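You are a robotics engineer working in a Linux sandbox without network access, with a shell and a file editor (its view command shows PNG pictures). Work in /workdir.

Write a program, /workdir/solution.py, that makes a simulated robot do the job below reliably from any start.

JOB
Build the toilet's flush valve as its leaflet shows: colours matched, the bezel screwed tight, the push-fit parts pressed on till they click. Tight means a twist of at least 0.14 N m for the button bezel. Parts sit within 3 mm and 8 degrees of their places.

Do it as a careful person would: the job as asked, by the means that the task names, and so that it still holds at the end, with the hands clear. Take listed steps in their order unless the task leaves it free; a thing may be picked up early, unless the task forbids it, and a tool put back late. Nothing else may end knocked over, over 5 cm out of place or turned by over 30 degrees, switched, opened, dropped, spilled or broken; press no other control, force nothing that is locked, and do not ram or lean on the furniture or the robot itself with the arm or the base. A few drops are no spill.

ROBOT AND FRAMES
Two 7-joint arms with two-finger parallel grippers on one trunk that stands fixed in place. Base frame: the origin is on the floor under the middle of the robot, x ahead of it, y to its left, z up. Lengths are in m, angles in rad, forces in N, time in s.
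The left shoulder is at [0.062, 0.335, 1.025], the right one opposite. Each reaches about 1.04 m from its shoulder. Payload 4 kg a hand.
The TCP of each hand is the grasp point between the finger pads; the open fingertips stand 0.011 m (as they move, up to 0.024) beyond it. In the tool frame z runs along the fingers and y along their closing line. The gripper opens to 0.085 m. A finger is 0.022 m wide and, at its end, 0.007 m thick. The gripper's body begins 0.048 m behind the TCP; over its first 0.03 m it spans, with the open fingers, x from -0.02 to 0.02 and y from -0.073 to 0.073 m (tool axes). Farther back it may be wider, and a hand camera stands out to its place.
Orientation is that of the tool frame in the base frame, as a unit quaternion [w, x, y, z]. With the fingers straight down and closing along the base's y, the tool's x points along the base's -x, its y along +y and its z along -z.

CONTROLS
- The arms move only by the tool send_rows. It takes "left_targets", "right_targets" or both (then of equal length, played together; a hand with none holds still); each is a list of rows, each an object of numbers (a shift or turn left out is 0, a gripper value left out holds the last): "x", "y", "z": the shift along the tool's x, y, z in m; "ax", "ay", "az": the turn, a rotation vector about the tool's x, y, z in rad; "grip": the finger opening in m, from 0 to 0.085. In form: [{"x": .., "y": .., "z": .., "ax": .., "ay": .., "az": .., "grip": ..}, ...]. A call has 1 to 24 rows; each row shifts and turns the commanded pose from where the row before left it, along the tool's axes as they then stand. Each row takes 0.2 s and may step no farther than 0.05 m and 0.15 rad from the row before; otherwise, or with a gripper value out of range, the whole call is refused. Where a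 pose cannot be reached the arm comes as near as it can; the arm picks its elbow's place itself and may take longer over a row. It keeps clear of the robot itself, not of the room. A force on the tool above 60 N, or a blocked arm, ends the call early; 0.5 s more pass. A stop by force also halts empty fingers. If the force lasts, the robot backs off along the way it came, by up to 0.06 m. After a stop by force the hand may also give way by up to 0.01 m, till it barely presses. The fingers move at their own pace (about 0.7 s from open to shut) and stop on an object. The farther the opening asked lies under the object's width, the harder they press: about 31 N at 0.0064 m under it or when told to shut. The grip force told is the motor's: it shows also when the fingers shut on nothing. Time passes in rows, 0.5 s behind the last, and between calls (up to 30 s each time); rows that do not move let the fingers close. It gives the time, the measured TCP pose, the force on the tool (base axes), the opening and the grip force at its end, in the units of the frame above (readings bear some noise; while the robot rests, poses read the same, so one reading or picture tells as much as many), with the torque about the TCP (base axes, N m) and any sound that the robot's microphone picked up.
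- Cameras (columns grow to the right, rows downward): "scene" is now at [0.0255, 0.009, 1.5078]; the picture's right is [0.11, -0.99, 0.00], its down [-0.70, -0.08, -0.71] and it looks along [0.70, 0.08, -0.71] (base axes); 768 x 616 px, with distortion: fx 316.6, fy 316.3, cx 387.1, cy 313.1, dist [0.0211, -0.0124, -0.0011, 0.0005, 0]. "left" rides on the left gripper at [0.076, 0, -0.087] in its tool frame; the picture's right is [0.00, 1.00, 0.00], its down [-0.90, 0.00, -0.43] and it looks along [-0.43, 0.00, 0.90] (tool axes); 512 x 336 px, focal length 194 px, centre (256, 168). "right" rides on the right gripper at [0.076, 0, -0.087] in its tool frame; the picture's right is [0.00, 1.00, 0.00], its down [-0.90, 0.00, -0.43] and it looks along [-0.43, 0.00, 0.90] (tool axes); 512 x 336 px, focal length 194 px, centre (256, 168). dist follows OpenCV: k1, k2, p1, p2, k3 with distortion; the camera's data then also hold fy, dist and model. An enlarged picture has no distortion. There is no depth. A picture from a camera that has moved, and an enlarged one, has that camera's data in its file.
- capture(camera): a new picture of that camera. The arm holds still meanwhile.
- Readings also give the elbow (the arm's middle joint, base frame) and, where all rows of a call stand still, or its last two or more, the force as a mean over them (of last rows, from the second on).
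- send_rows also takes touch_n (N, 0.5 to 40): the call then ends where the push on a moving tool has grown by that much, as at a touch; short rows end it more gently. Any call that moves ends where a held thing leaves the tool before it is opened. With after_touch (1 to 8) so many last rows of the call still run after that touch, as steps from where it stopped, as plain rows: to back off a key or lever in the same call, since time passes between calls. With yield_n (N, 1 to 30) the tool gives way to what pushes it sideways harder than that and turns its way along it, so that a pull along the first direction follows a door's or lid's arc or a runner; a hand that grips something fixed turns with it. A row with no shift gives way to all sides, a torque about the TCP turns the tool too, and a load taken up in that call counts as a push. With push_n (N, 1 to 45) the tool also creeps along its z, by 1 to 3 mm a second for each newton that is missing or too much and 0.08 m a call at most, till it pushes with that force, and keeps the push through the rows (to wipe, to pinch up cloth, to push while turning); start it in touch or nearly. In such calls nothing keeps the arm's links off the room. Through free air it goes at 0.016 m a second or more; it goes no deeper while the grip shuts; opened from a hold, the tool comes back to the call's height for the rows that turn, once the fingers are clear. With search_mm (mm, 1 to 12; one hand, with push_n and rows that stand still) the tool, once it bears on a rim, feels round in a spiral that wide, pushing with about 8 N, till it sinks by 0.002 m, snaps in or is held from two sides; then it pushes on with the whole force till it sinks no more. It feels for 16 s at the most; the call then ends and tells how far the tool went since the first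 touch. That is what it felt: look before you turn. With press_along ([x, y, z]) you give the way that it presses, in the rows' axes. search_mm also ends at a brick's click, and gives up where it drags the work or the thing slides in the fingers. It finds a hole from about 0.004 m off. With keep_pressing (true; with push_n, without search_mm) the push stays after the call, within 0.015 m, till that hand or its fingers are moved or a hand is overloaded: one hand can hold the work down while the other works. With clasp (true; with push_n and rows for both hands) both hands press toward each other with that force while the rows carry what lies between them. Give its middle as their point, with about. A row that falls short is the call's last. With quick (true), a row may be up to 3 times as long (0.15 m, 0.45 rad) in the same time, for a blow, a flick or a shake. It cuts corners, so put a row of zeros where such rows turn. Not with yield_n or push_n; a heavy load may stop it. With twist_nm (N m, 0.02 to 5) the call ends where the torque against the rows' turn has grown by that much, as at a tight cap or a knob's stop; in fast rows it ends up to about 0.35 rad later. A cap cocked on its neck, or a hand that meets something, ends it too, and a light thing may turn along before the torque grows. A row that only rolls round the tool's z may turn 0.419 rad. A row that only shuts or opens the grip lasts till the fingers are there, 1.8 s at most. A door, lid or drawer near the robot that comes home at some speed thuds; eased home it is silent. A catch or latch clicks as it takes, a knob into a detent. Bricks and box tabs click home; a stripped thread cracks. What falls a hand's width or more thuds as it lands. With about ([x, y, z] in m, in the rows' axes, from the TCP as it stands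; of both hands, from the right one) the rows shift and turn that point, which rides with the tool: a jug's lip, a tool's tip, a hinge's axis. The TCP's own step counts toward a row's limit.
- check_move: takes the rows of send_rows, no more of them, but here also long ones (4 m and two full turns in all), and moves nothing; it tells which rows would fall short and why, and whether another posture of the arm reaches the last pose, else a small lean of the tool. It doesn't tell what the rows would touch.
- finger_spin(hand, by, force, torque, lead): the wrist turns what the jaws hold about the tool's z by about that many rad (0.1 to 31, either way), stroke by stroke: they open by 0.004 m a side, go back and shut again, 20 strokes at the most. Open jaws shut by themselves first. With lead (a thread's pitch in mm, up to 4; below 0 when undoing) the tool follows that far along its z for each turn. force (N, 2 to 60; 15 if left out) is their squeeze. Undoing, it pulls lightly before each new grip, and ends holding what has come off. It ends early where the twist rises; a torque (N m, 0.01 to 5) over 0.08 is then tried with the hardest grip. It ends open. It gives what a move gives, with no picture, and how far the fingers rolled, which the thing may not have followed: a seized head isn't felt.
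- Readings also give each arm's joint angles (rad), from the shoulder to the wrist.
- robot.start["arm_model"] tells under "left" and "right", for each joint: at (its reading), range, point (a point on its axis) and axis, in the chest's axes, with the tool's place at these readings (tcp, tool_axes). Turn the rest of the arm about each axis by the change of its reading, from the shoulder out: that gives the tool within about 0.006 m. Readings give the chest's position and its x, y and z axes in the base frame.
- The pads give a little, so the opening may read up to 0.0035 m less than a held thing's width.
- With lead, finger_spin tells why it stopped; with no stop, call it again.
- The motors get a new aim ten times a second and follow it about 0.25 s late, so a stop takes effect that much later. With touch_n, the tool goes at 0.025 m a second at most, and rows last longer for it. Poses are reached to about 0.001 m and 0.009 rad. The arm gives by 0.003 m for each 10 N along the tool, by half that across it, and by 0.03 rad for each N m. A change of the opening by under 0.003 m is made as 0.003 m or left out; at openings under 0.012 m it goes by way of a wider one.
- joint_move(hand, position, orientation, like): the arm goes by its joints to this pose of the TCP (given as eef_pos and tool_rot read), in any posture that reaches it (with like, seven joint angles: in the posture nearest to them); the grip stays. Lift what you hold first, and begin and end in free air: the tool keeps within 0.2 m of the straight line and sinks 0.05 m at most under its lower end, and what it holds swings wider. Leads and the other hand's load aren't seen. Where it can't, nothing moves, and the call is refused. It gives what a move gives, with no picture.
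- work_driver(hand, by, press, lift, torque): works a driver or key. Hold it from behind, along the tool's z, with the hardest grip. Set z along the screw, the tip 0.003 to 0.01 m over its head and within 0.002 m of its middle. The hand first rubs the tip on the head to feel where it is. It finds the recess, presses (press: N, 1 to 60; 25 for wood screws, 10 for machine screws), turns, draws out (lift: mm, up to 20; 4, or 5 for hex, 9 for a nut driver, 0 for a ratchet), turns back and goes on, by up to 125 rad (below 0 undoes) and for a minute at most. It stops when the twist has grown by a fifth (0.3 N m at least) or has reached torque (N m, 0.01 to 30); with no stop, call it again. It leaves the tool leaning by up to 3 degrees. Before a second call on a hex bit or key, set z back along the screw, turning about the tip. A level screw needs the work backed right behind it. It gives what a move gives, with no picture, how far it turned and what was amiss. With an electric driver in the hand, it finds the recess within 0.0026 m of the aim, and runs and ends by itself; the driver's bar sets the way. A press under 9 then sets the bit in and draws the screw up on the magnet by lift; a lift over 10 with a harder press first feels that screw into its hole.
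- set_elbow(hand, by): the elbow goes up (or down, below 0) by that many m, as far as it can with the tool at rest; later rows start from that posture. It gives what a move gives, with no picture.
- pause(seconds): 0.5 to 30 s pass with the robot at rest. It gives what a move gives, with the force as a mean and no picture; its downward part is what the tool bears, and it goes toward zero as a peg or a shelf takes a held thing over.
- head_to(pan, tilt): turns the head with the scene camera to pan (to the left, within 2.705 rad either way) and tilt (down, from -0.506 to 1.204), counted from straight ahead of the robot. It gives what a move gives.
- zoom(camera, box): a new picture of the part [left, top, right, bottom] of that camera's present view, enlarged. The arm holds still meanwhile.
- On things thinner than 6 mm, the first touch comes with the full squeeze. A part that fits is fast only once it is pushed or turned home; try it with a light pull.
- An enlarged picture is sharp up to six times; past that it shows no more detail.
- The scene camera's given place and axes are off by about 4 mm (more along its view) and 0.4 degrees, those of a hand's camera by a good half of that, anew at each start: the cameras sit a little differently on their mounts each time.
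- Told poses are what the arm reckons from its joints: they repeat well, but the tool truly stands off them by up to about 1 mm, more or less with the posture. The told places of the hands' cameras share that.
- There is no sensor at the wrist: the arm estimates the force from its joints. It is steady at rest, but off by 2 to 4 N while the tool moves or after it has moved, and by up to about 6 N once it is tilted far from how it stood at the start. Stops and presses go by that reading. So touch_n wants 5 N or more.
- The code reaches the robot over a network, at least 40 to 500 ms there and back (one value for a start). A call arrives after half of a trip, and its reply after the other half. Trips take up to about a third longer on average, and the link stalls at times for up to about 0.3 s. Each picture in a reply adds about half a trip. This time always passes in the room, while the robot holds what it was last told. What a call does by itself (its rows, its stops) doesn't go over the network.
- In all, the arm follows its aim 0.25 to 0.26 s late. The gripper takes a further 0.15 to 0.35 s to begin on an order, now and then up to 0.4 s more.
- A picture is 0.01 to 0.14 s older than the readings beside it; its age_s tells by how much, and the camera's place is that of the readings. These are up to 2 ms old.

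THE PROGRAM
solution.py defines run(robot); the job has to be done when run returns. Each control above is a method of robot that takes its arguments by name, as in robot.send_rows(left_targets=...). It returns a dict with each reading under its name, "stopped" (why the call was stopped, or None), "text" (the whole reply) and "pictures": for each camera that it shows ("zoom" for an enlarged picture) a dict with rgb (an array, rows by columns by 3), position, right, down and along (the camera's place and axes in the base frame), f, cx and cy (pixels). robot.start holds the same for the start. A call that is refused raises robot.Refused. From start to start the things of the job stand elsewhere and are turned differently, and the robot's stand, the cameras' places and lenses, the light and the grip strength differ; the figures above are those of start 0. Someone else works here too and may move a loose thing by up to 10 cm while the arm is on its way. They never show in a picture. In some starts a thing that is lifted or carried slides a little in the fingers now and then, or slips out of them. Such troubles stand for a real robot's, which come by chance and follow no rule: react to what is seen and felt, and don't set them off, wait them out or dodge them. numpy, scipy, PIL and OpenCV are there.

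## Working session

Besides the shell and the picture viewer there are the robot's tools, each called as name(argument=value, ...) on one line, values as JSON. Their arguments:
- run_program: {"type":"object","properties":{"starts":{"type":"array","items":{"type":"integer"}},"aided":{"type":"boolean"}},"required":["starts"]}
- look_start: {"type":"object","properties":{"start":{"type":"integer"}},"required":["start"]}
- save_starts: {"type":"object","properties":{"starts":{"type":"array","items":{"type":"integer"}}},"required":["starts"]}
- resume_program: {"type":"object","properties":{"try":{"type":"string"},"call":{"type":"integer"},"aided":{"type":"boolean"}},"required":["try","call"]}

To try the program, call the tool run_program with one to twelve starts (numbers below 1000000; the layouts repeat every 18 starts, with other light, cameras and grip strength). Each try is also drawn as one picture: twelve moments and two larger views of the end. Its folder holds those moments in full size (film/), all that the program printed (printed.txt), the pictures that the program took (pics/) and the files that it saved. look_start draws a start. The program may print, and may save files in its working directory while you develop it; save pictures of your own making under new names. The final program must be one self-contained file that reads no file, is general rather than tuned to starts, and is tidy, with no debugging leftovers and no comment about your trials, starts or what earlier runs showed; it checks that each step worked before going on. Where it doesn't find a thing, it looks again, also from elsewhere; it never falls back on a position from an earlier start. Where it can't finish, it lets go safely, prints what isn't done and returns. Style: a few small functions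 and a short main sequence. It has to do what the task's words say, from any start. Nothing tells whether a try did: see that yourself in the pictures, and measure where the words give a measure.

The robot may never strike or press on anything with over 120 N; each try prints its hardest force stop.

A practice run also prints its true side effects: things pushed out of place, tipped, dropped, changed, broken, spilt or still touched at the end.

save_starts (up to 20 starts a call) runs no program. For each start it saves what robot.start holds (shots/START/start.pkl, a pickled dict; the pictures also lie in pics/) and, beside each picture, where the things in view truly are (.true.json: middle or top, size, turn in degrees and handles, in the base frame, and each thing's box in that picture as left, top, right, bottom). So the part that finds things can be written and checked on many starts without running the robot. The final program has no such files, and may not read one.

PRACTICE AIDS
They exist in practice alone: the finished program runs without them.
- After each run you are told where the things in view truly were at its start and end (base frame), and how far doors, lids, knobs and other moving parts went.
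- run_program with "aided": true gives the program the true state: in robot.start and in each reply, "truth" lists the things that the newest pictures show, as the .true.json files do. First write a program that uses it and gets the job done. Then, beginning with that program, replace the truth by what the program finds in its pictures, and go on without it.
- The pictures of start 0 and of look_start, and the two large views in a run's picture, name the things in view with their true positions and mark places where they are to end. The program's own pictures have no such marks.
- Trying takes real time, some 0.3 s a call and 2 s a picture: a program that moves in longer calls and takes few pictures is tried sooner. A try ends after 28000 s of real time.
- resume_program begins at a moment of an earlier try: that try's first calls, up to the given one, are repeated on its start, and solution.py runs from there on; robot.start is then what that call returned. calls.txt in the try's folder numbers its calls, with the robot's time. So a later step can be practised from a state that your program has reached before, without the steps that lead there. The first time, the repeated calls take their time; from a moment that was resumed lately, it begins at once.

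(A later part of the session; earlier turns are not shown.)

```bash
cd /workdir; cat dev/p/70_steps.py; cat dev/debug.py dev/mk.py
```

```text
# ------------------------------------------------------------------------------------- looking

def viewpoint(bench, arm, poses, thing, spot):
    """Of these poses, raised clear, a near one from which the camera sees much of the thing round that spot."""
    poses = np.array([arm.in_reach(pose) for pose in bench.terrain().clear_over(poses, arm.cloud())])
    seen = []
    for pose in poses:
        screens = [Thing(hand_blocks(arm.opening), pose), *bench.things(thing)]
        screens += [arm.load.at(pose @ arm.load.pose)] if arm.load else []
        points, _ = thing.edges((pose @ arm.camera)[:3, 3], screens)
        ahead = local(pose @ arm.camera, points)
        shown = (np.abs(ahead[:, :2]) < ahead[:, 2:] * [1.1, 0.7]).all(1)
        seen.append(np.sum(shown * np.exp(-np.linalg.norm(points - spot, axis=1) / 0.015)))
    far = np.linalg.norm((poses @ arm.camera)[:, :3, 3] - spot, axis=1)
    costs = far / 0.08 - np.log(np.array(seen) + 0.1) + 2 * arm.strain(poses) ** 2 + bench.whim(len(poses))
    return poses[costs.argmin()]


def look_over(bench, step, plan, gap):
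    """Hovers over a loose part and measures where it is."""
    arm, part = plan.arm, bench.loose[step]
    cloud = hand_cloud(plan.grasp.width, plan.grasp.width + PLAY)
    bench.travel(arm, arm.in_reach(raised(bench.terrain().clear_over(part.pose @ plan.tool, cloud), gap)))
    arm.grip(plan.grasp.width + PLAY)
    view, screens = arm.look(part.cloud(), 14 * MM), bench.things(part)
    spans = [7, 7, 0, 0, 0, 10 * (step.part == "head")] if tilt(part.pose) < 0.01 else [7, 7, 1, 0, 4, 10]
    likely, found = best_fit([part], view, spans, screens, frame(part.middle, turn(UP * heading(part.pose[:3, 2]))))
    if likely < 0.35:
        bench.missed.append(part)
        raise Trouble("it is not where it was seen")
    bench.loose[step] = found


def line_up(bench, arm, step):
    """Measures the load and what it goes onto in the same pictures. Gives the tool's pose with the part seated."""
    def seated():
        seat = bench.seat(step).pose
        return seat @ best_spin(bench, arm, step, raised(seat, step.slides * MM)) @ np.linalg.inv(arm.load.pose)

    def beside(tool):
        return np.array([shifted(tool, way * unit(np.cross(tool[:3, 1], UP))) for way in np.arange(-0.06, 0.061, 0.015)])

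    tool, jig = seated(), bench.built["jig"]
    tool = raised(tool, bench.fittings()[:, 2].max() + 0.02 - carry(tool, arm.cloud())[:, 2].min())
    bench.travel(arm, viewpoint(bench, arm, beside(tool), jig, jig.middle))
    view = arm.look(np.concatenate([arm.held.cloud(), bench.fittings()]))
    arm.see_load(view)
    bench.see_jig(view, [arm.held])
    for _ in range(3):
        onto, mouth = bench.built[step.onto], bench.seat(step).pose[:3, 3] + UP * step.mouth * MM
        bench.travel(arm, viewpoint(bench, arm, beside(raised(seated(), (step.mouth + 10) * MM)), onto, mouth))
        near = onto.cloud()[np.linalg.norm(onto.cloud() - mouth, axis=1) < max(arm.width * 0.7, 0.02)]
        view = arm.look(np.concatenate([arm.held.cloud(), near]), 6 * MM)
        arm.see_load(view)
        spans = [3, 3, 0, 0, 0, 10 * (step.onto == "head")]
        bench.built[step.onto] = locate(onto, [view], spans, [arm.held, *bench.things(onto)])
        if tilt(arm.held.pose) < 0.05:
            break
    return seated()


def inspect(bench, step):
    """Looks at a step's part, from up to three sides. Gives how high over its seat it is."""
    bench.built.setdefault(step.name, bench.seat(step))
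    top = bench.built[step.name].pose[:3, 3] * [1, 1, 0] + UP * bench.built[step.name].cloud()[:, 2].max()
    arm = min(bench.arms, key=lambda arm: np.linalg.norm(arm.pose[:3, 3] - top))
    axes = arm.pose[:3, :3] if np.linalg.norm(arm.pose[:3, 3] - top) < 0.15 else arm.vantage(top, 0.2, 0, 0.4)[:3, :3]
    poses = np.array([arm.with_eye_at(eye, axes) for eye in top + ring(0.1, 0.15, np.arange(12) * np.pi / 6)])
    for _ in range(3):
        bench.travel(arm, viewpoint(bench, arm, poses, bench.built[step.name], top))
        expected = bench.built.pop(step.name)
        with suppress(Trouble):
            bench.see_jig(arm.look(bench.fittings()), [expected])
            return see_seated(bench, arm, step)
        bench.built[step.name] = expected
        poses = poses[np.linalg.norm((poses - arm.pose)[:, :2, 3], axis=1) > 0.075]
    del bench.built[step.name]
    raise Trouble("it is not on the jig")


def see_seated(bench, arm, step):
    seat, gap = bench.seat(step), max(3, step.mouth / 8)
    guesses = [seat.at(raised(seat.pose, rise * MM)) for rise in np.arange(0, step.mouth + 1, gap)]
    view = arm.look(np.concatenate([guesses[0].cloud(), guesses[-1].cloud()]))
    likely, part = best_fit(guesses, view, [1.5, 1.5, gap * 0.7, 3, 3, 15 * (step.part == "head")], bench.things())
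    if likely < 0.35:
        raise Trouble("it does not show on its seat")
    rise = part.middle[2] - seat.middle[2]
    bench.built[step.name] = part.at(frame(seat.pose[:3, 3] + UP * rise * (rise > 2 * MM),
                                           turn(UP * heading(part.pose[:3, 0]))))
    return rise


def watch_head(bench, arm, turned, free):
    """Looks at the head through the bezel. While the bezel is free, the head moves only with the jig."""
    head, bezel, jig = (bench.built[name] for name in ("head", "bezel", "jig"))
    view, doubt = arm.look(bezel.cloud(), 6 * MM), 0 if free else turned / 2
    guess = head.at(head.pose @ frame(axes=turn(-UP * doubt)))
    likely, seen = best_fit([guess], view, [4, 4, 0, 0, 0, np.degrees(doubt) + 6], [bezel])
    if likely < 0.3:
        raise Trouble("the head does not show under it")
    change = seen.pose @ np.linalg.inv(head.pose) if free else frame((seen.pose - head.pose)[:3, 3])
    bench.move_jig(change @ jig.pose)
    bench.built["head"] = seen


# ------------------------------------------------------------------------------------ handling

def take(bench, step):
    """Takes up a step's part. Gives the plan by which it is held."""
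    for gap in 0.05, 0:
        plan = bench.plan(step)
        look_over(bench, step, plan, gap)
    arm, part = plan.arm, bench.loose[step]
    goal = part.pose @ plan.tool
    arm.go(raised(goal, arm.pose[2, 3] - goal[2, 3] - 3 * MM))
    if arm.lower(goal) > 2.5 * MM:
        raise Trouble("something is in the fingers' way")
    arm.close_on(bench.loose.pop(step), plan.grasp.width)
    arm.go(raised(arm.pose, 0.035), step=0.01)
    return plan


def best_spin(bench, arm, step, pose):
    """The turn about its axis with which the load is best put at that pose."""
    hold = np.linalg.inv(arm.load.pose)
    costs = efforts([arm], [Grasp(hold, arm.width, 0)], pose, bench.terrain(), 0.04)[0, 0]
    costs += 0.3 * Rotation.from_matrix((np.linalg.inv(arm.pose) @ pose @ SPINS @ hold)[:, :3, :3]).magnitude()
    spin = 0 if step.part == "head" else costs.argmin()
    if not np.isfinite(costs[spin]):
        raise Trouble("it sits badly in the fingers")
    return SPINS[spin]


def slide_on(bench, arm, step, seated):
    """Lowers the load into or over the mouth, trying round it as well. Tells whether it entered."""
    dip = bench.terrain().depths(seated[None], hand_cloud(arm.width, arm.width + PLAY))[0, 2]
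    end = -2 * MM if step.click else np.clip(dip + 2 * MM, THREAD + 2 * MM if step.part == "bezel" else MM, step.slides * MM)
    bench.travel(arm, raised(seated, (step.mouth + 10) * MM))
    for miss in np.zeros(3), *ring(1.2 * MM, 0, np.arange(6) * np.pi / 3):
        for rise in 7, 4.5, 2:
            arm.go(raised(shifted(seated, miss), (step.mouth + rise) * MM))
        arm.lower(raised(shifted(seated, miss), end), 10 if step.click else 6)
        arm.check_grip()
        if arm.pose[2, 3] - seated[2, 3] < (step.mouth - 2.5) * MM:
            return True
        arm.go(raised(arm.pose, 6 * MM))
    return False


def withdraw(bench, arm):
    """Raises the hand straight up, till it is over what it held."""
    arm.go(bench.terrain().clear_over(raised(arm.pose, 0.02), arm.cloud()), step=0.015)


def put(bench, arm, step):
    """Puts the load on its seat; a push fit is pressed as hard as the grip allows."""
    if not any(slide_on(bench, arm, step, line_up(bench, arm, step)) for _ in range(3)):
        raise Trouble("it does not enter")
    if step.click and bench.link.clicks < 1:
        arm.press(14)
    arm.let_go()
    bench.built[step.name] = bench.seat(step)
    withdraw(bench, arm)


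def set_down(bench, arm, step, pose):
    """Leaves the load in a tray, at that pose."""
    goal = pose @ np.linalg.inv(arm.load.pose)
    bench.travel(arm, bench.terrain().clear_over(raised(goal, 0.02), arm.cloud()))
    arm.lower(goal)
    bench.loose[step] = arm.load.at(pose)
    arm.let_go()
    withdraw(bench, arm)


def press_on_top(bench, step, force):
    """Presses a part home with the fingertips on its top: ever harder, till it clicks or up to that force."""
    part = bench.built[step.name]
    tip, top = fingertip(step.fingers * MM), local(part.pose, part.cloud(2 * MM))[:, 2].max()
    options = [Grasp(frame(UP * (top + 5 * MM) - aim(0, lean) @ [-11 * MM * np.sign(lean), 0, tip], aim(0, lean)),
                     step.fingers * MM, 2 * abs(lean)) for lean in np.arange(-9, 10) / 10]
    costs = efforts(bench.arms, options, part.pose, bench.terrain(part), 0.02)
    arm, grasp, spin = np.unravel_index(costs.argmin(), costs.shape)
    arm, goal = bench.arms[arm], part.pose @ SPINS[spin] @ options[grasp].tool
    bench.travel(arm, bench.terrain().clear_over(raised(goal, 0.02), arm.cloud()))
    arm.grip(step.fingers * MM)
    arm.go(raised(goal, 8 * MM))
    arm.lower(raised(goal, -10 * MM))
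    before = bench.link.clicks
    for share in 0.6, 0.8, 1:
        if bench.link.clicks <= before:
            arm.press(share * force)
    withdraw(bench, arm)


def screw_grasp(bench, seat):
    """An arm, and its tool's pose relative to the bezel's seat, from which it can turn by a quarter."""
    options = grasps("bezel")
    costs = efforts(bench.arms, options, seat, bench.terrain(bench.built["bezel"]), 0.04)
    costs = np.max([np.roll(costs, shift, -1) for shift in range(10)], 0)
    costs += [[3 * np.arccos(-grasp.tool[2, 2])] for grasp in options]
    if not np.isfinite(costs.min()):
        raise Trouble("it cannot be turned within reach")
    arm, grasp, spin = np.unravel_index(costs.argmin(), costs.shape)
    return bench.arms[arm], SPINS[spin] @ options[grasp].tool, options[grasp].width


def stroke(bench, arm, hold, free):
    """Turns the gripped bezel by up to a quarter turn. Gives the angle, and whether the bezel is tight.

    The wrist cannot feel so small a twist. But the head gives way in the cage at well over the twist
    that is asked, so the bezel is tight once the head goes along with it. Past the angle that is
    sure to be free, the hand turns only as far at a time as the head may go.
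    """
    done = 0
    while done < np.pi / 2 - 0.07:
        before = bench.head_offset()
        room = (before + HEAD_LIMIT) % (2 * np.pi) - 0.03
        by = min(np.pi / 2 - done, max(free - done, room, 0.07))
        if not arm.follow(arc(hold, 0, by)):
            raise Trouble(f"the hand was stopped: {arm.reply['stopped']}")
        done += by
        watch_head(bench, arm, by, done < free + 0.01)
        if -HEAD_LIMIT < bench.head_offset() < -0.025 and wrap(before - bench.head_offset()) > 0.4 * by:
            return done, True
    return done, False


def arc(hold, begin, end):
    """The tool's poses as it turns clockwise about the z axis."""
    angles = np.linspace(begin, end, int(abs(end - begin) / 0.1) + 2)
    return np.array([frame(axes=turn(-UP * angle)) @ hold for angle in angles])


def screw(bench, step, rise):
    """Screws the bezel tight, bearing down a little so that the jig stands fast."""
    def over_seat():
        return frame(bench.seat(step).pose[:3, 3] + 3 * MM * UP)

    free = (min(rise, THREAD) - 1.2 * MM) / PITCH * 2 * np.pi
    arm, hold, width = screw_grasp(bench, over_seat())
    bench.travel(arm, raised(over_seat() @ hold, 0.035))
    arm.grip(width + 2 * PLAY)
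    arm.lower(over_seat() @ hold)
    for _ in range(24):
        arm.go(over_seat() @ hold)
        arm.grip(width - 8 * MM)
        if abs(arm.opening - width) > 4.5 * MM:
            raise Trouble("the fingers do not hold it")
        arm.follow(np.array([hold, raised(hold, -3 * MM)]))
        done, tight = stroke(bench, arm, hold, free)
        arm.grip(width + 2 * PLAY)
        free -= done
        if tight:
            return withdraw(bench, arm)
        arm.go(*over_seat() @ arc(hold, done, 0)[1:])
    raise Trouble("it does not get tight")


# ------------------------------------------------------------------------------------- the job

def fetch(bench, step):
    """Brings a step's part onto its seat, by way of a stopover where no one grip will do."""
    for _ in range(3):
        for arm in bench.arms:
            bench.park(arm)
        plan = take(bench, step)
        if plan.stopover is None:
            return put(bench, plan.arm, step)
        set_down(bench, plan.arm, step, plan.stopover @ best_spin(bench, plan.arm, step, plan.stopover))
    raise Trouble("no grip brings it to its seat")


def do(bench, step):
    """Carries out a step and checks it."""
    if step.name not in bench.built:
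        fetch(bench, step)
    rise = inspect(bench, step)
    if step.part == "bezel":
        screw(bench, step, rise)
        if bench.link.clicks < 0:
            press_on_top(bench, step, max(each.click for each in STEPS))
        rise = inspect(bench, step)
    elif rise > 2 * MM or step.click and bench.link.clicks < 1:
        press_on_top(bench, step, step.click or 12)
        rise = inspect(bench, step)
    if rise > 2 * MM:
        raise Trouble("it is not down on its seat")


def clear_away(bench, step):
    """Leaves in a tray whatever is still held, and brings the hands to rest."""
    for arm in sorted(bench.arms, key=lambda arm: arm.pose[2, 3]):
        if arm.load:
            bench.cross(arm, arm.in_reach(bench.terrain().clear_over(raised(arm.pose, 0.02), arm.cloud())))
            put_back(bench, arm, step)
        arm.grip(arm.opening + PLAY)
        bench.park(arm)


def put_back(bench, arm, step):
    """Sets the load down wherever that is easiest: standing or lying if the grip allows, else as it is held."""
    terrain, hold = bench.terrain(), Grasp(np.linalg.inv(arm.load.pose), arm.width, 0)
    askew = resting(arm.load.shapes, arm.held.pose[:3, :3], 0).pose
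    options = [(pose, 0) for pose in bench.stopovers(step.part, arm.held, terrain)]
    options += [(shifted(askew, spot), 8) for tray in bench.trays for spot in terrain.roomy_spots(tray)]
    costs = np.array([efforts([arm], [hold], pose, terrain, 0.04)[0, 0] + extra for pose, extra in options])
    option, spin = np.unravel_index((costs + bench.whim(*costs.shape)).argmin(), costs.shape)
    set_down(bench, arm, step, options[option][0] @ SPINS[spin])


def look_again(bench, step):
    """After a mishap: finds the jig and every loose part anew, and sees whether the step's part is on the jig."""
    clear_away(bench, step)
    views = bench.sweep()
    bench.built.pop(step.name, None)
    bench.find_jig_again(views)
    with suppress(Trouble):
        inspect(bench, step)
    bench.take_stock(views)


def persist(bench, name, action, recovery=None):
    """Tries an action till it has worked, a few times at most. Tells whether it did."""
    for bench.mishaps in range(8):
        try:
            if bench.mishaps and recovery:
                recovery()
            action()
            return True
        except Exception as trouble:
            print(f"{name}: {trouble}")
    return False


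def let_go_here(arm):
    """The last resort: sets the load down on whatever lies under it."""
    above = arm.pose
    arm.move(raised(above, -0.3), step=3 * MM, touch_n=6)
    arm.let_go()
    arm.move(above)


def run(robot):
    bench, step = Bench(robot), STEPS[0]
    going = persist(bench, "looking round", bench.get_acquainted)
    while going and bench.todo:
        step, bench.link.clicks = bench.todo[0], 0
        going = persist(bench, step.name, partial(do, bench, step), partial(look_again, bench, step))
        if going:
            bench.todo.pop(0)
    persist(bench, "clearing away", partial(clear_away, bench, step))
    for arm in bench.arms:
        if arm.load:
            let_go_here(arm)
    print(f"Not done: {', '.join(step.name for step in bench.todo)}." if bench.todo else "The valve is built.")


import pickle, time, sys, traceback
LOG = []; TAG = ['']; TRUTH = {}; B = [None]; OUT = open('log.txt', 'w')
NAMES={'washer':'seal washer','piston':'lift piston','cage':'valve cage','head':'valve head','bezel':'button bezel','blue rod':'blue push rod','green rod':'green push rod','large button':'large flush button','small button':'small flush button','blue float':'blue float','green float':'green float','stop':'float stop','tube':'overflow tube','funnel':'overflow funnel'}
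np.set_printoptions(suppress=True, linewidth=200)
def say(*a): print(*a, file=OUT, flush=True)
def caller(depth=2):
    f = sys._getframe(depth); names = []
    while f and len(names) < 4:
        if f.f_code.co_name not in ('send', '_send', 'follow', '_follow', 'move', 'go', '<genexpr>', '<listcomp>', '<lambda>', 'w', 'zoom', 'look', '__call__'): names.append(f.f_code.co_name)
        f = f.f_back
    return names
_View = View.__init__
def _init(self, picture, mount, hand):
    _View(self, picture, mount, hand)
    if hand is None: return
    f = sys._getframe(1); arm = f.f_locals['self']
    self.index = len(LOG); self.truth = f.f_locals['picture'].get('truth')
    d = dict(picture, tool=hand.pose, hand=arm.side, width=arm.opening, kind=caller(), truth=self.truth, mount=mount.copy(), tag=TAG[0], time=arm.reply['time_s'], fits=[])
    d['rgb'] = cv2.imencode('.jpg', picture['rgb'], [1, 97])[1] if len(LOG) >= 28 else picture['rgb']
    LOG.append(d)
View.__init__ = _init
def extra(r):
    return re.sub(r'stopped in row (\d+).*?as was asked.*?got', r'TOUCH row \1', extra0(r))
def extra0(r):
    return ' | '.join(l for l in r['text'].split('\n') if l and 'joints allow' not in l and not any(l.startswith(a) for a in ('left_', 'right_', 'chest', 'head pan', 'time_s')))
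def kind(thing): return next((k for k, v in SHAPES.items() if v is thing.shapes), 'jig' if thing.shapes[0] is JIG[0] else '?')
def versus(thing, truth):
    k = kind(thing); ts = [t for t in truth or [] if t['name'] == NAMES.get(k, 'flush valve outlet')]
    if not ts: return ''
    if k == 'jig': thing = Thing(JIG, thing.pose)
    h = local(thing.pose, thing.cloud(MM))[:, 2].max(); c = carry(thing.pose, [0, 0, h / 2]); t = min(ts, key=lambda t: np.linalg.norm(c - t['centre']))
    return f"err{((c - t['centre']) * 1e3).round(1)} tilt {np.degrees(tilt(thing.pose)):.1f}/{t['tilt']}" + (f" yaw {np.degrees(heading(thing.pose[:3, 0])):.1f}/{t['yaw']}" if k in ('head', 'jig') else '')
_locate = locate
def locate(guess, views, spans, screens=(), about=None):
    r = _locate(guess, views, spans, screens, about)
    if caller()[0] not in ('find', 'best_fit'): note(guess, r, views, screens, likeness(r, views, screens))
    return r
def note(guess, r, views, screens, l):
    v = views[-1]; LOG[v.index]['fits'].append((kind(r), guess.pose, r.pose, [(kind(s), s.pose) for s in screens]))
    if caller()[1] != 'watch_head' or l < 0.4: say(f"    pic{v.index} {caller()[1]} {kind(r)} like {l:.2f} moved {((r.middle - guess.middle) * 1e3).round(1)} {versus(r, v.truth)}")
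_send = Arm.send
def send(self, rows, **k):
    ok = _send(self, rows, **k); N[0] += 1; c = caller(); t = extra(self.reply)
    if k or not ok or 'heard' in t or c[:2] == ['grip', 'close_on']:
        say(f"    [{CALLS[0]}] t{self.reply['time_s']:.0f} {'<'.join(c[:2])} {k if k and 'press_along' not in k else ''} z{(self.pose[2, 3] - (B[0].floor or 0)) * 1e3:.1f} w{self.opening * 1e3:.1f} f{self.read('ft_force').round(1)} tq{self.read('wrist_torque')[2]:.2f} {t[:260]}")
    return ok
Arm.send = send; N = [0]; CALLS = [0]
_follow = Arm.follow
def follow(self, poses, **k):
    ok = _follow(self, poses, **k); e = (self.pose - poses[-1])[:3, 3] * 1e3
    if ok and 400 > np.linalg.norm(e) > 5 and not k and caller()[0] not in ('screw', 'stroke'): say('    SHORT', caller()[:2], self.side, e.round(1), self.strain(poses).max().round(2), self.read('joint angles'), extra(self.reply)[:300])
    return ok
Arm.follow = follow
_plan = Bench.plan
def plan(self, step):
    p = _plan(self, step); say(f"  plan {p.cost:.1f} {p.arm.side} aim{aim_angles((self.loose[step].pose @ p.tool)[:3, :3]).round(2)} flaw {p.grasp.flaw:.1f} w{p.grasp.width} {'RELAY' if p.stopover is not None else ''}"); return p
Bench.plan = plan
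_slide = slide_on
def slide_on(bench, arm, step, seated):
    say(f"  slide_on seated z{(seated[2, 3] - bench.floor) * 1e3:.1f} aim{aim_angles(seated[:3, :3]).round(2)} mouth {step.mouth}"); r = _slide(bench, arm, step, seated)
    say(f"  in: {r} off {((arm.pose - seated)[:3, 3] * 1e3).round(1)}"); return r
_inspect = inspect
def inspect(bench, step):
    r = _inspect(bench, step); say(f"  rise {r * 1e3:.1f}"); return r
_watch = watch_head
def watch_head(bench, arm, turned, free):
    _watch(bench, arm, turned, free); T = {t['name']: t['yaw'] for t in LOG[-1]['truth'] or []}
    say(f"    turn {np.degrees(turned):.0f} {'free' if free else ''} offset {np.degrees(bench.head_offset()):.1f} true {[T.get(n) for n in ('button bezel', 'valve head', 'flush valve outlet')]} f{arm.read('ft_force').round(0)}")
_best = best_fit
def best_fit(guesses, view, spans, screens=(), about=None):
    l, r = _best(guesses, view, spans, screens, about); note(guesses[0], r, [view], screens, l); return l, r
_ti = Trouble.__init__
def _tinit(self, *a): _ti(self, *a); say('  TROUBLE', CALLS[0], caller()[:3], *a)
Trouble.__init__ = _tinit
_stock = Bench.take_stock
def stock(b, views):
    _stock(b, views); truth = [t for v in views for t in v.truth or []]; bad = []
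    for s in b.todo:
        if s.name in b.built: continue
        v = versus(b.loose[s], truth) if s in b.loose else 'MISSING'
        if v == 'MISSING' or v and np.abs(np.array(v[4:v.index(']')].split(), float)).max() > 4 or tilt(b.loose[s].pose) > .1: bad.append(f'{s.name} {v}')
    say('  stock', versus(b.built['jig'], truth), bad); dump(b)
Bench.take_stock = stock
_do = do
def do(bench, step):
    TAG[0] = step.name; B[0] = bench; say(f"== {step.name} call {CALLS[0]} cpu {time.process_time():.0f}"); dump(bench); _do(bench, step)
def dump(b):
    STATES[CALLS[0]] = dict(todo=[STEPS.index(s) for s in b.todo], built={k: (kind(t), t.pose) for k, t in b.built.items()}, loose={STEPS.index(s): t.pose for s, t in b.loose.items()},
        trays=[t.pose for t in b.trays], floor=b.floor, mounts=[a.mount.copy() for a in b.arms])
    STATES['unknown'] = np.uint8(np.minimum(b.unknown * 4, 255))
STATES = {}
_Bench = Bench.__init__
def _binit(self, robot): B[0] = self; self.floor = None; _Bench(self, robot)
Bench.__init__ = _binit
class Counting:
    def __init__(self, robot): self.r = robot
    def __getattr__(self, n):
        a = getattr(self.r, n)
        if n in ('start', 'Refused'): return a
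        def w(**k):
            CALLS[0] += 1; r = a(**k)
            if n != 'send_rows' and 'heard' in r['text']: say('    ', n, re.findall('heard:.*', r['text']))
            return r
        return w
RESUME = {}
import builtins
def print(*a, **k):
    e = sys.exc_info()[1]
    if e is not None and not isinstance(e, Trouble) and 'file' not in k: traceback.print_exc(file=OUT)
    builtins.print(*a, **k)
_unwind = Arm.unwind
def unwind(self):
    q = self.read('joint angles'); _unwind(self)
    if np.abs(q - self.POSTURE).max() > 0.8 or np.abs(self.read('joint angles') - self.POSTURE).max() > 0.25: say('    unwind', self.side, q.round(1), self.read('joint angles').round(1), self.pose[:3, 3].round(3))
Arm.unwind = unwind
_acq = Bench.get_acquainted
def acq(b):
    t = b.link.robot.start['time_s']
    if t < 1: return _acq(b)
    c, s, u = RESUME[min(RESUME, key=lambda k: abs(k - t))]; CALLS[0] += c; A = np.array
    b.todo = [STEPS[i] for i in s['todo']]; b.floor = s['floor']
    b.built = {k: Thing(JIG if n == 'jig' else SHAPES[n], A(p)) for k, (n, p) in s['built'].items()}
    b.loose = {STEPS[i]: Thing(SHAPES[STEPS[i].part], A(p)) for i, p in s['loose'].items()}
    b.trays = [Thing(t, A(p)) for t, p in zip(TRAYS, s['trays'])]
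    b.unknown = np.frombuffer(u, np.uint8).reshape(Terrain.SHAPE).astype(np.float32) / 4
    for a, m in zip(b.arms, s['mounts']): a.mount[:] = m
Bench.get_acquainted = acq
_run = run
def _alarm(*a): raise RuntimeError('watchdog')
def run(robot):
    import signal, resource
    resource.setrlimit(resource.RLIMIT_DATA, (1100 << 20, 1100 << 20))
    try: signal.signal(signal.SIGALRM, _alarm); signal.alarm(3600)
    except ValueError: pass
    try: _run(Counting(robot))
    except Exception: traceback.print_exc(file=OUT); print(traceback.format_exc()[-120:])
    OUT.flush(); pickle.dump(LOG, open('pics.pkl', 'wb')); pickle.dump(STATES, open('states.pkl', 'wb')); print('MB', resource.getrusage(0).ru_maxrss >> 10, 'cpu', round(time.process_time()), 'pics', len(LOG), 'last', TAG[0])
# usage: mk.py [run:call ...] [extra.py ...]  -> dev build, with states for resuming
import sys,glob,pickle,base64,zlib
src=''.join(open(f).read() for f in sorted(glob.glob('/workdir/dev/p/*.py')))+open('/workdir/dev/debug.py').read()
R={}
for a in sys.argv[1:]:
    if ':' in a:
        d,c=a.split(':'); c=int(c); S=pickle.load(open(f'/workdir/runs/{d}/states.pkl','rb'))
        t=float([l for l in open(f'/workdir/runs/{d}/calls.txt') if l.split()[0]==str(c)][0].split()[1])
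        import numpy as np
        def plain(x):
            if isinstance(x,dict): return {k:plain(v) for k,v in x.items()}
            if isinstance(x,(list,tuple)): return [plain(v) for v in x]
            return x.tolist() if isinstance(x,(np.ndarray,np.generic)) else x
        R[t]=(c,plain(S[c]),S['unknown'].tobytes())
src+=f"\nimport base64,zlib\nRESUME.update(pickle.loads(zlib.decompress(base64.b64decode({base64.b64encode(zlib.compress(pickle.dumps(R),9))!r}))))\n"
for a in sys.argv[1:]:
    if a.endswith('.py'): src+='\n'+open(a).read()
open('/workdir/solution.py','w').write(src); compile(src,'s','exec'); print(len(src),list(R))
```

```bash
cd /workdir; ls runs | tail -12; cat /tmp/sum.py; cat /tmp/lg.sh; cat /tmp/f.py; cat dev/ed.py; cat dev/lib.py | head -60
```

```text
029_start3
029_start8
030_start1
030_start14
030_start3
030_start8
031_start3
032_start0
032_start1
032_start14
032_start3
032_start6
# compact summary of a run: per step: troubles, worst errors, entries
import sys,glob,re,numpy as np
for f in sorted(glob.glob(f'/workdir/runs/{sys.argv[1]}/log.txt')):
    print('#',f.split('/')[3]); L=open(f).read().split('\n'); out=[]; z=None
    for l in L:
        if 'unwind' in l or 'does not show on its seat' in l or 'ABSENT' in l or ("'look_again']" in l and 'not on the jig' in l) or re.search(r'see_seated.* like 0\.[012]',l): continue
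        if l.startswith('=='): out.append('\n '+re.sub(r' cpu.*|call ','',l[3:])+':') if 'ABSENT' not in l else out.append('\n (absent)')
        elif 'TROUBLE' in l: out.append('!!'+re.sub(r"\[.*\] ",'',l.strip()[8:])[:70]+';')
        elif m:=re.search(r'plan ([\d.]+) (\w)\w+ aim\[\s*(\S+)\s+(\S+)',l):
            if float(m[1])>3 or 'RELAY' in l: out.append(f"P{m[1]}{m[2]}{'-relay' if 'RELAY' in l else ''}")
        elif m:=re.search(r'slide_on seated z([\d.]+)',l): z=float(m[1])
        elif m:=re.search(r'lower<slide_on.* z([\d.]+)',l): out.append(f"in{float(m[1])-z:.1f}")
        elif m:=re.search(r'rise (\S+)',l): out.append(f"r{m[1]}")
        elif m:=re.search(r'pic(\d+) (\w+) (.*) like ([\d.]+) moved \[(.*?)\](?: err\[(.*?)\])?',l):
            e=np.abs(np.array((m[6] or '0').split(),float)).max()
            if float(m[4])<0.4 or e>3: out.append(f"<{m[1]} {m[2]} {m[4]} e{e:.1f}>")
        elif 'stock' in l: out.append('stock'+l[l.index('yaw'):] if 'yaw' in l else l)
        elif any(k in l for k in ('SHORT','FALSE','Error','unwind')): out.append(re.sub(r' +',' ',l.strip())[:70])
        if m:=re.search(r'press<(\w+).*touch_n.: ([\d.]+)',l): out.append(f"{m[1][1]}{float(m[2]):.0f}")
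        if m:=re.search(r"heard: (\w+)",l): out.append(m[1].upper())
        if m:=re.search(r"turn (\d+) (free)? ?offset (\S+) true \[(.*?)\]",l): last=f"off{m[3]}[{m[4]}]"; out[:]=[o for o in out if not o.startswith('off')]; out.append(last)
    t=' '.join(out).split('\n'); print('\n'.join(x[:330] for x in t if len(sys.argv)>2 or re.search('!!|<|P[0-9]|SHORT|POP|off|err|Error|in\\S+ in',x)))
#!/bin/bash
# lg.sh run from to
sed -n "/$2/,/${3:-XXXX}/p" /workdir/runs/$1/log.txt | grep -v "SHORT ..s[ct]r\|^  File\|^    [a-z~^ ]*[~^]\|^Trace\|grip<close_on\|lower<take.*tq[-0-9.]* $" | sed "s/{'touch_n': \([0-9.]*\)}/T\1/; s/  */ /g; s/like //; s/ tq[-0-9.]*//; s/; the commanded.*//" | cut -c1-${4:-170}
# usage: f.py cols scale run:idx,idx run:idx ...   (suffix r = raw, no overlay)
exec(open('/workdir/dev/lib.py').read())
ims=[]
for a in sys.argv[3:]:
    d,idx=a.split(':'); P,T=loadrun(d)
    for i in idx.split(','):
        raw=i.endswith('r'); i=int(i.rstrip('r')); p=P[i]; v=pview(p); sc=float(sys.argv[2])
        im=cv2.resize((255*(v.rgb/255.)**0.7).astype(np.uint8),None,fx=sc,fy=sc,interpolation=cv2.INTER_CUBIC)
        for k,g,r,scr in ([] if raw else p['fits']):
            if k=='?': continue
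            Pt,_=thing(k,r).edges(v.eye,(v.hand,*[thing(*s) for s in scr if s[0]!='?']))
            for u in (v.pixels(Pt)+0.5)*sc-0.5 if len(Pt) else []:
                if np.abs(u).max()<1e4: cv2.circle(im,tuple((u*16).round().astype(int)),int(16*1.0),(255,0,255),-1,cv2.LINE_AA,4)
        ims.append(label(im,f"{d[:3]}/{d[9:]} {i} {p['tag']} {p['kind'][0]}"))
sheet(ims,int(sys.argv[1]))
def sub(f,a,b,n=1):
    s=open(f'/workdir/dev/p/{f}').read(); assert a in s,(f,a); open(f'/workdir/dev/p/{f}','w').write(s.replace(a,b,n))
def cut(f,a,b,new):
    """replace from marker a up to (not including) marker b (None: end)"""
    s=open(f'/workdir/dev/p/{f}').read(); i=s.index(a); j=len(s) if b is None else s.index(b,i+1); open(f'/workdir/dev/p/{f}','w').write(s[:i]+new+s[j:])
import glob,pickle,sys,time
exec(''.join(open(f).read() for f in sorted(glob.glob('/workdir/dev/p/*.py'))))
NAMES={'washer':'seal washer','piston':'lift piston','cage':'valve cage','head':'valve head','bezel':'button bezel','blue rod':'blue push rod','green rod':'green push rod','large button':'large flush button','small button':'small flush button','blue float':'blue float','green float':'green float','stop':'float stop','tube':'overflow tube','funnel':'overflow funnel'}
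def mkview(p,mount=None):
    if isinstance(p['tool'],tuple): p['tool']=frame(*p['tool'])
    v=View(p,np.eye(4) if mount is None else mount,Thing(hand_blocks(p.get('width',0.085)),p['tool'])); v.rgb=p['rgb']; return v
def draw(v,things,sc=2,screens=(),gamma=0.7,crop=None):
    im=cv2.resize((255*(v.rgb/255.)**gamma).astype(np.uint8),None,fx=sc,fy=sc,interpolation=cv2.INTER_CUBIC)
    for t in things:
        P,_=t.edges(v.eye,(v.hand,*screens))
        if len(P):
            for u in (v.pixels(P)+0.5)*sc-0.5:
                if np.abs(u).max()<1e4: cv2.circle(im,tuple((u*16).round().astype(int)),int(16*1.1),(255,0,255),-1,cv2.LINE_AA,4)
    if crop is not None:
        c=((v.pixels(things[0].cloud().mean(0))+.5)*sc); im=cv2.getRectSubPix(im,crop,(float(c[0]),float(c[1])))
    return im
def sheet(ims,cols,out='/tmp/a.png'):
    h=max(i.shape[0] for i in ims); w=max(i.shape[1] for i in ims); W=np.zeros((h*((len(ims)+cols-1)//cols),w*cols,3),np.uint8)
    for k,i in enumerate(ims): W[k//cols*h:k//cols*h+i.shape[0],k%cols*w:k%cols*w+i.shape[1]]=i
    cv2.imwrite(out,W[...,::-1])
def label(im,s): cv2.putText(im,s,(3,14),0,0.45,(0,255,255),1,cv2.LINE_AA); return im
def corners(pairs,reach=1.0):
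    """pairs: (thing, view); prints per profile corner and side the measured offsets"""
    th0=pairs[0][0]
    for si,sh in enumerate(th0.shapes):
        if not isinstance(sh,Turned): continue
        R=[]
        for th,v in pairs:
            P,A,O,C=v.match(th,reach*MM); L=local(th.pose,P)-sh.at; a=A@th.pose[:3,:3]
            r=np.hypot(L[:,0],L[:,1]); R.append(np.c_[r,L[:,2],(a[:,:2]*L[:,:2]).sum(1)/r,a[:,2],O,C])
        R=np.concatenate(R); out=[]
        for (r,z),run in zip(sh.start,sh.run):
            m=(np.abs(R[:,0]-r)<1e-6)&(np.abs(R[:,1]-z)<1e-6)
            if m.sum()>5:
                s=robust_step(R[m,2:4]*.003,R[m,4],R[m,5],.3*MM,np.zeros(2))*3
                out.append(f"({r*1e3:.1f},{z*1e3:.1f})->({r*1e3+s[0]:.2f},{z*1e3+s[1]:.2f}) n{m.sum()} c{R[m,5].mean():.2f}")
            d=R[:,:2]-[r,z]; t=d@run/(run@run); m=(t>1e-3)&(t<.999)&(np.abs(d[:,0]*run[1]-d[:,1]*run[0])<1e-9)
            if m.sum()>3: out.append(f"side({r*1e3:.1f},{z*1e3:.1f}) {np.median(R[m,4]*np.sign(R[m,2]))*1e3:+.2f} n{m.sum()} c{R[m,5].mean():.2f}")
        print('  ',sh.colour,sh.at*1e3,' | '.join(out))
np.set_printoptions(suppress=True,linewidth=170)
def loadrun(d):
    P=pickle.load(open(f'/workdir/runs/{d}/pics.pkl','rb')); T={}
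    for p in P:
        for t in p.get('truth') or []: T[t['name']+str(t['centre'])]=t
    return P,list(T.values())
def rgbof(p):
    if p['rgb'].ndim<3: p['rgb']=cv2.imdecode(p['rgb'],1)
    return p['rgb']
def pview(p,mount=None): rgbof(p); return mkview(p,p['mount'].copy() if mount is None else mount)
def thing(k,pose): return Thing(JIG if k=='jig' else SHAPES.get(k,[]),pose)
def states(d): return pickle.load(open(f'/workdir/runs/{d}/states.pkl','rb'))
```

```bash
cd /workdir; python /tmp/sum.py 032_start3 | cut -c1-260 | head -70
```

```text
# 032_start3
stockyaw -87.4/-87.0 [] <33 see_seated 0.33 e229.3> !!120 it is not on the jig; 
 washer 120: in45.2 r-0.2 !!167 it is not on the jig; 
 piston 167: in0.6 r0.0 !!214 it is not on the jig; 
 cage 214: in1.7 u14 r0.9 r24 r32 r40 r0.4 !!279 it is not on the jig; 
 head 279: P4.2r P3.7r <74 see_jig 0.38 e0.4> in2.4 u14 r2.8 r23 SNAP r0.8 !!339 it is not on the jig; 
 bezel 339: in6.2 r6.0 POP SNAP off-5.4[170.0, -93.0, -88.0] r-0.1 
 green rod 574: in16.2 r0.0 !!622 it is not on the jig; 
 small button 656: P5.9r P5.4r in1.0 u14 SNAP r0.0 
 blue float 690: in49.2 r1.2 !!737 it is not on the jig; 
 green float 737: SHORT ['cross', 'travel'] right [ 20. -190.8 -0.6] 1.88 [ 0.25 0.904 - !!753 the right arm did not get there: out of reach; stockyaw -87.5/-88.0 [] 
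 green float 839: in0.3 r0.7 !!887 it is not on the jig; 
 stop of the blue float 887: P10.0r SHORT ['cross', 'travel'] right [ -43. -127.1 24.7] 1.59 [-0.478 0.918 !!890 the right arm did not get there: out of reach; stockyaw -87.5/-88.0 [] 
 stop of the blue float 969: P9.4r P8.8r SHORT ['cross', 'travel'] right [ -80.8 -175.2 -0.7] 2.45 [ 0.218 0.68 !!985 the right arm did not get there: out of reach; stockyaw -87.5/-88.0 [] 
 stop of the blue float 1068: P4.4r P4.4r SHORT ['cross', 'travel'] right [ -62.7 -309.6 0.1] 3.76 [-0.323 0.991 !!1085 the right arm did not get there: out of reach; SHORT ['cross', 'clear_away'] right [ 2.8 -1.6 -4.3] 1.72 [-0.389 1.02 stockyaw -87.4/-88.0 [
 stop of the blue float 1171: P4.3r P4.3r <284 see_load 0.28 e3.7> <285 see_load 0.39 e3.8> in8.5 in1.0 u14 SNAP r0.2 SHORT ['cross', 'travel'] right [143.1 32.8 46.5] 2.09 [ 0.464 0.946 - !!1212 the right arm did not get there: out of reach; 
 stop of the green float 1212: !!1228 it is not on the jig; stockyaw -87.6/-87.0 [] 
 stop of the green float 1307: P3.3r P3.3r in1.3 u14 SNAP r-0.1 !!1356 it is not on the jig; 
 tube 1356: in0.9 u14 SNAP r0.3 !!1406 it is not on the jig; 
 funnel 1406: in-0.5 u14 SNAP <346 see_jig 0.36 e0.5> r-0.1
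```

```bash
cd /workdir; for r in runs/03[02]_* runs/02[6-9]_*; do [ -f $r/log.txt ] && { echo "# $r"; sed -n '/== cage/,/== head/p' $r/log.txt | grep "press<\|lower<press\|rise\|slide_on seated" | sed "s/{'touch_n': \([0-9.]*\)}/T\1/; s/  */ /g; s/ tq[-0-9.]*//; s/; the commanded.*//; s/\[[0-9]*\] t[0-9]* //; s/TOUCH row.*heard/heard/; s/TOUCH row.*//;s/press<press_on_top/top/;s/lower<press_on_top/low/" | cut -c1-90 | tr '\n' '|'; echo; } ; done | grep -B1 "|" | grep -v "^--" | cut -c1-700
```

```text
# runs/030_start14
 slide_on seated z107.1 aim[-0.4 0.45 -0. ] mouth 6.5| press<put T14 z108.4 w57.3 f[-0.3 -1. 1.9] | rise 1.0| low T6.0 z155.5 w45.0 f[1.2 0.4 2.6] | top T28.0 z148.2 w48.4 f[0.5 0.9 4.4] heard: snap | | rise 0.4|
# runs/030_start3
 slide_on seated z105.8 aim[0.04 0.45 0. ] mouth 6.5| press<put T14 z107.6 w57.5 f[0.7 0.2 4.4] | rise 1.0| low T6.0 z154.9 w45.6 f[ 1.4 -0.9 0.4] | top T28.0 z150.9 w47.3 f[ 0.6 -0.2 3.3] heard: snap | | rise 0.2|
# runs/030_start8
 slide_on seated z104.1 aim[0.75 0.14 0. ] mouth 6.5| press<put T14 z105.5 w56.8 f[1.2 0.9 0.9] | rise 0.7| low T6.0 z155.2 w46.1 f[1.1 0.1 0.7] | top T28.0 z140.8 w49.1 f[-1.8 2.7 4.6] heard: snap | | rise 0.2|
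# runs/032_start0
 slide_on seated z134.8 aim[-1.6 0.9 -0.01] mouth 6.5| press<put T14 z136.5 w57.6 f[-0.2 -0.8 2.4] | rise -0.0| low T6.0 z155.3 w45.6 f[0.6 0.5 2.6] | top T24.0 z132.7 w48.8 f[-0.8 1.2 11.8] heard: snap| top z138.0 w49.2 f[-0.1 0.3 3.2] stopped in row 1 (left hand): the held thing left the to| rise 0.2|
# runs/032_start1
 slide_on seated z104.4 aim[-0.35 0.14 0. ] mouth 6.5| press<put T14 z106.0 w57.6 f[-1.8 0.5 0.3] | rise 0.7| low T6.0 z154.7 w46.4 f[-1.4 -0.1 2.7] | top T24.0 z148.7 w44.0 f[-1.8 -0.9 4.4] heard: snap | | rise 0.1|
# runs/032_start14
 slide_on seated z107.1 aim[-0.4 0.46 0. ] mouth 6.5| press<put T14 z108.2 w58.0 f[-0.9 -1.8 1.9] | rise 1.0| low T6.0 z155.1 w45.3 f[1.1 2.2 3.6] | top T24.0 z142.2 w47.7 f[-0.8 -1.6 4.8] heard: snap | | rise 0.3|
# runs/032_start3
 slide_on seated z106.3 aim[ 0.05 0.45 -0. ] mouth 6.5| press<put T14 z108.0 w58.0 f[-0.4 0.4 3.4] | rise 0.9| low T6.0 z156.1 w44.7 f[0.6 0.8 0.7] | top T24.0 z130.0 w52.7 f[2.5 5.3 7.6] | top T32.0 z113.8 w52.7 f[-3.6 1.3 29.7] | top z115.8 w52.5 f[1.7 1.1 0.7] stopped in row 1 (right hand): the held thing left the to| top T40 z115.3 w52.1 f[-1.6 -0.3 3.6] | rise 0.4|
# runs/032_start6
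 slide_on seated z106.6 aim[ 0.46 0.45 -0. ] mouth 6.5| press<put T14 z107.8 w58.0 f[1.3 1.6 1.9] | rise 0.6| low T6.0 z154.4 w45.9 f[1.1 0. 1.9] | top T24.0 z153.3 w42.0 f[1.5 0. 2.1] heard: snap | | rise 0.2|
# runs/026_start14
 slide_on seated z107.2 aim[-0.41 0.46 -0. ] mouth 6.5| press<put T14 z109.2 w57.3 f[-0.2 -1.1 0.5] | rise 0.8| low T6.0 z155.6 w49.9 f[0.9 0. 1.9] | top T28.0 z148.4 w44.3 f[-1.8 -1.7 6.7] heard: snap | | rise 0.5|
# runs/026_start8
 slide_on seated z103.5 aim[0.75 0.15 0.01] mouth 6.5| press<put T14 z105.5 w56.8 f[-1. 1.8 2.1] | rise 1.5| low T6.0 z155.3 w46.3 f[1.4 2.3 2.9] | top T28.0 z150.8 w54.7 f[1.4 0.9 2.6] heard: snap | | rise 0.5|
# runs/029_start1
 slide_on seated z103.9 aim[-0.52 0.16 0. ] mouth 6.5| press<put T14 z105.5 w57.6 f[-0.8 -0.8 0.5] | rise 0.5| low T6.0 z154.8 w46.1 f[-1.1 0.3 1.8] | top T28.0 z121.0 w51.5 f[ 0.2 -1.9 6.6] | top T40 z112.4 w53.1 f[-2.3 -0.7 5.5] | rise 0.8|
# runs/029_start14
 slide_on seated z106.8 aim[-0.41 0.45 -0.01] mouth 6.5| press<put T14 z108.3 w57.3 f[-0.6 -0.3 -0.1] | rise 0.8| low T6.0 z155.3 w45.3 f[0.2 2.1 3.2] | top T28.0 z147.3 w44.0 f[ 0.1 -0.7 4.3] heard: snap | | rise 0.4|
# runs/029_start3
 slide_on seated z106.3 aim[0.04 0.45 0. ] mouth 6.5| press<put T14 z107.8 w58.0 f[-0.3 -0.7 4.8] | rise 0.8| low T6.0 z155.6 w45.6 f[1. 0.4 0.3] | top T28.0 z146.3 w40.7 f[-0.7 3.1 3.2] heard: snap | | rise 0.1|
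# runs/029_start8
 slide_on seated z105.1 aim[0.74 0.16 0. ] mouth 6.5| press<put T14 z106.4 w56.8 f[0. 0.3 1.1] | rise 0.6| low T6.0 z154.8 w46.1 f[1.3 1.6 1.1] | top T28.0 z151.4 w43.3 f[-1.3 1. 3.6] heard: snap | | rise 0.3|
```

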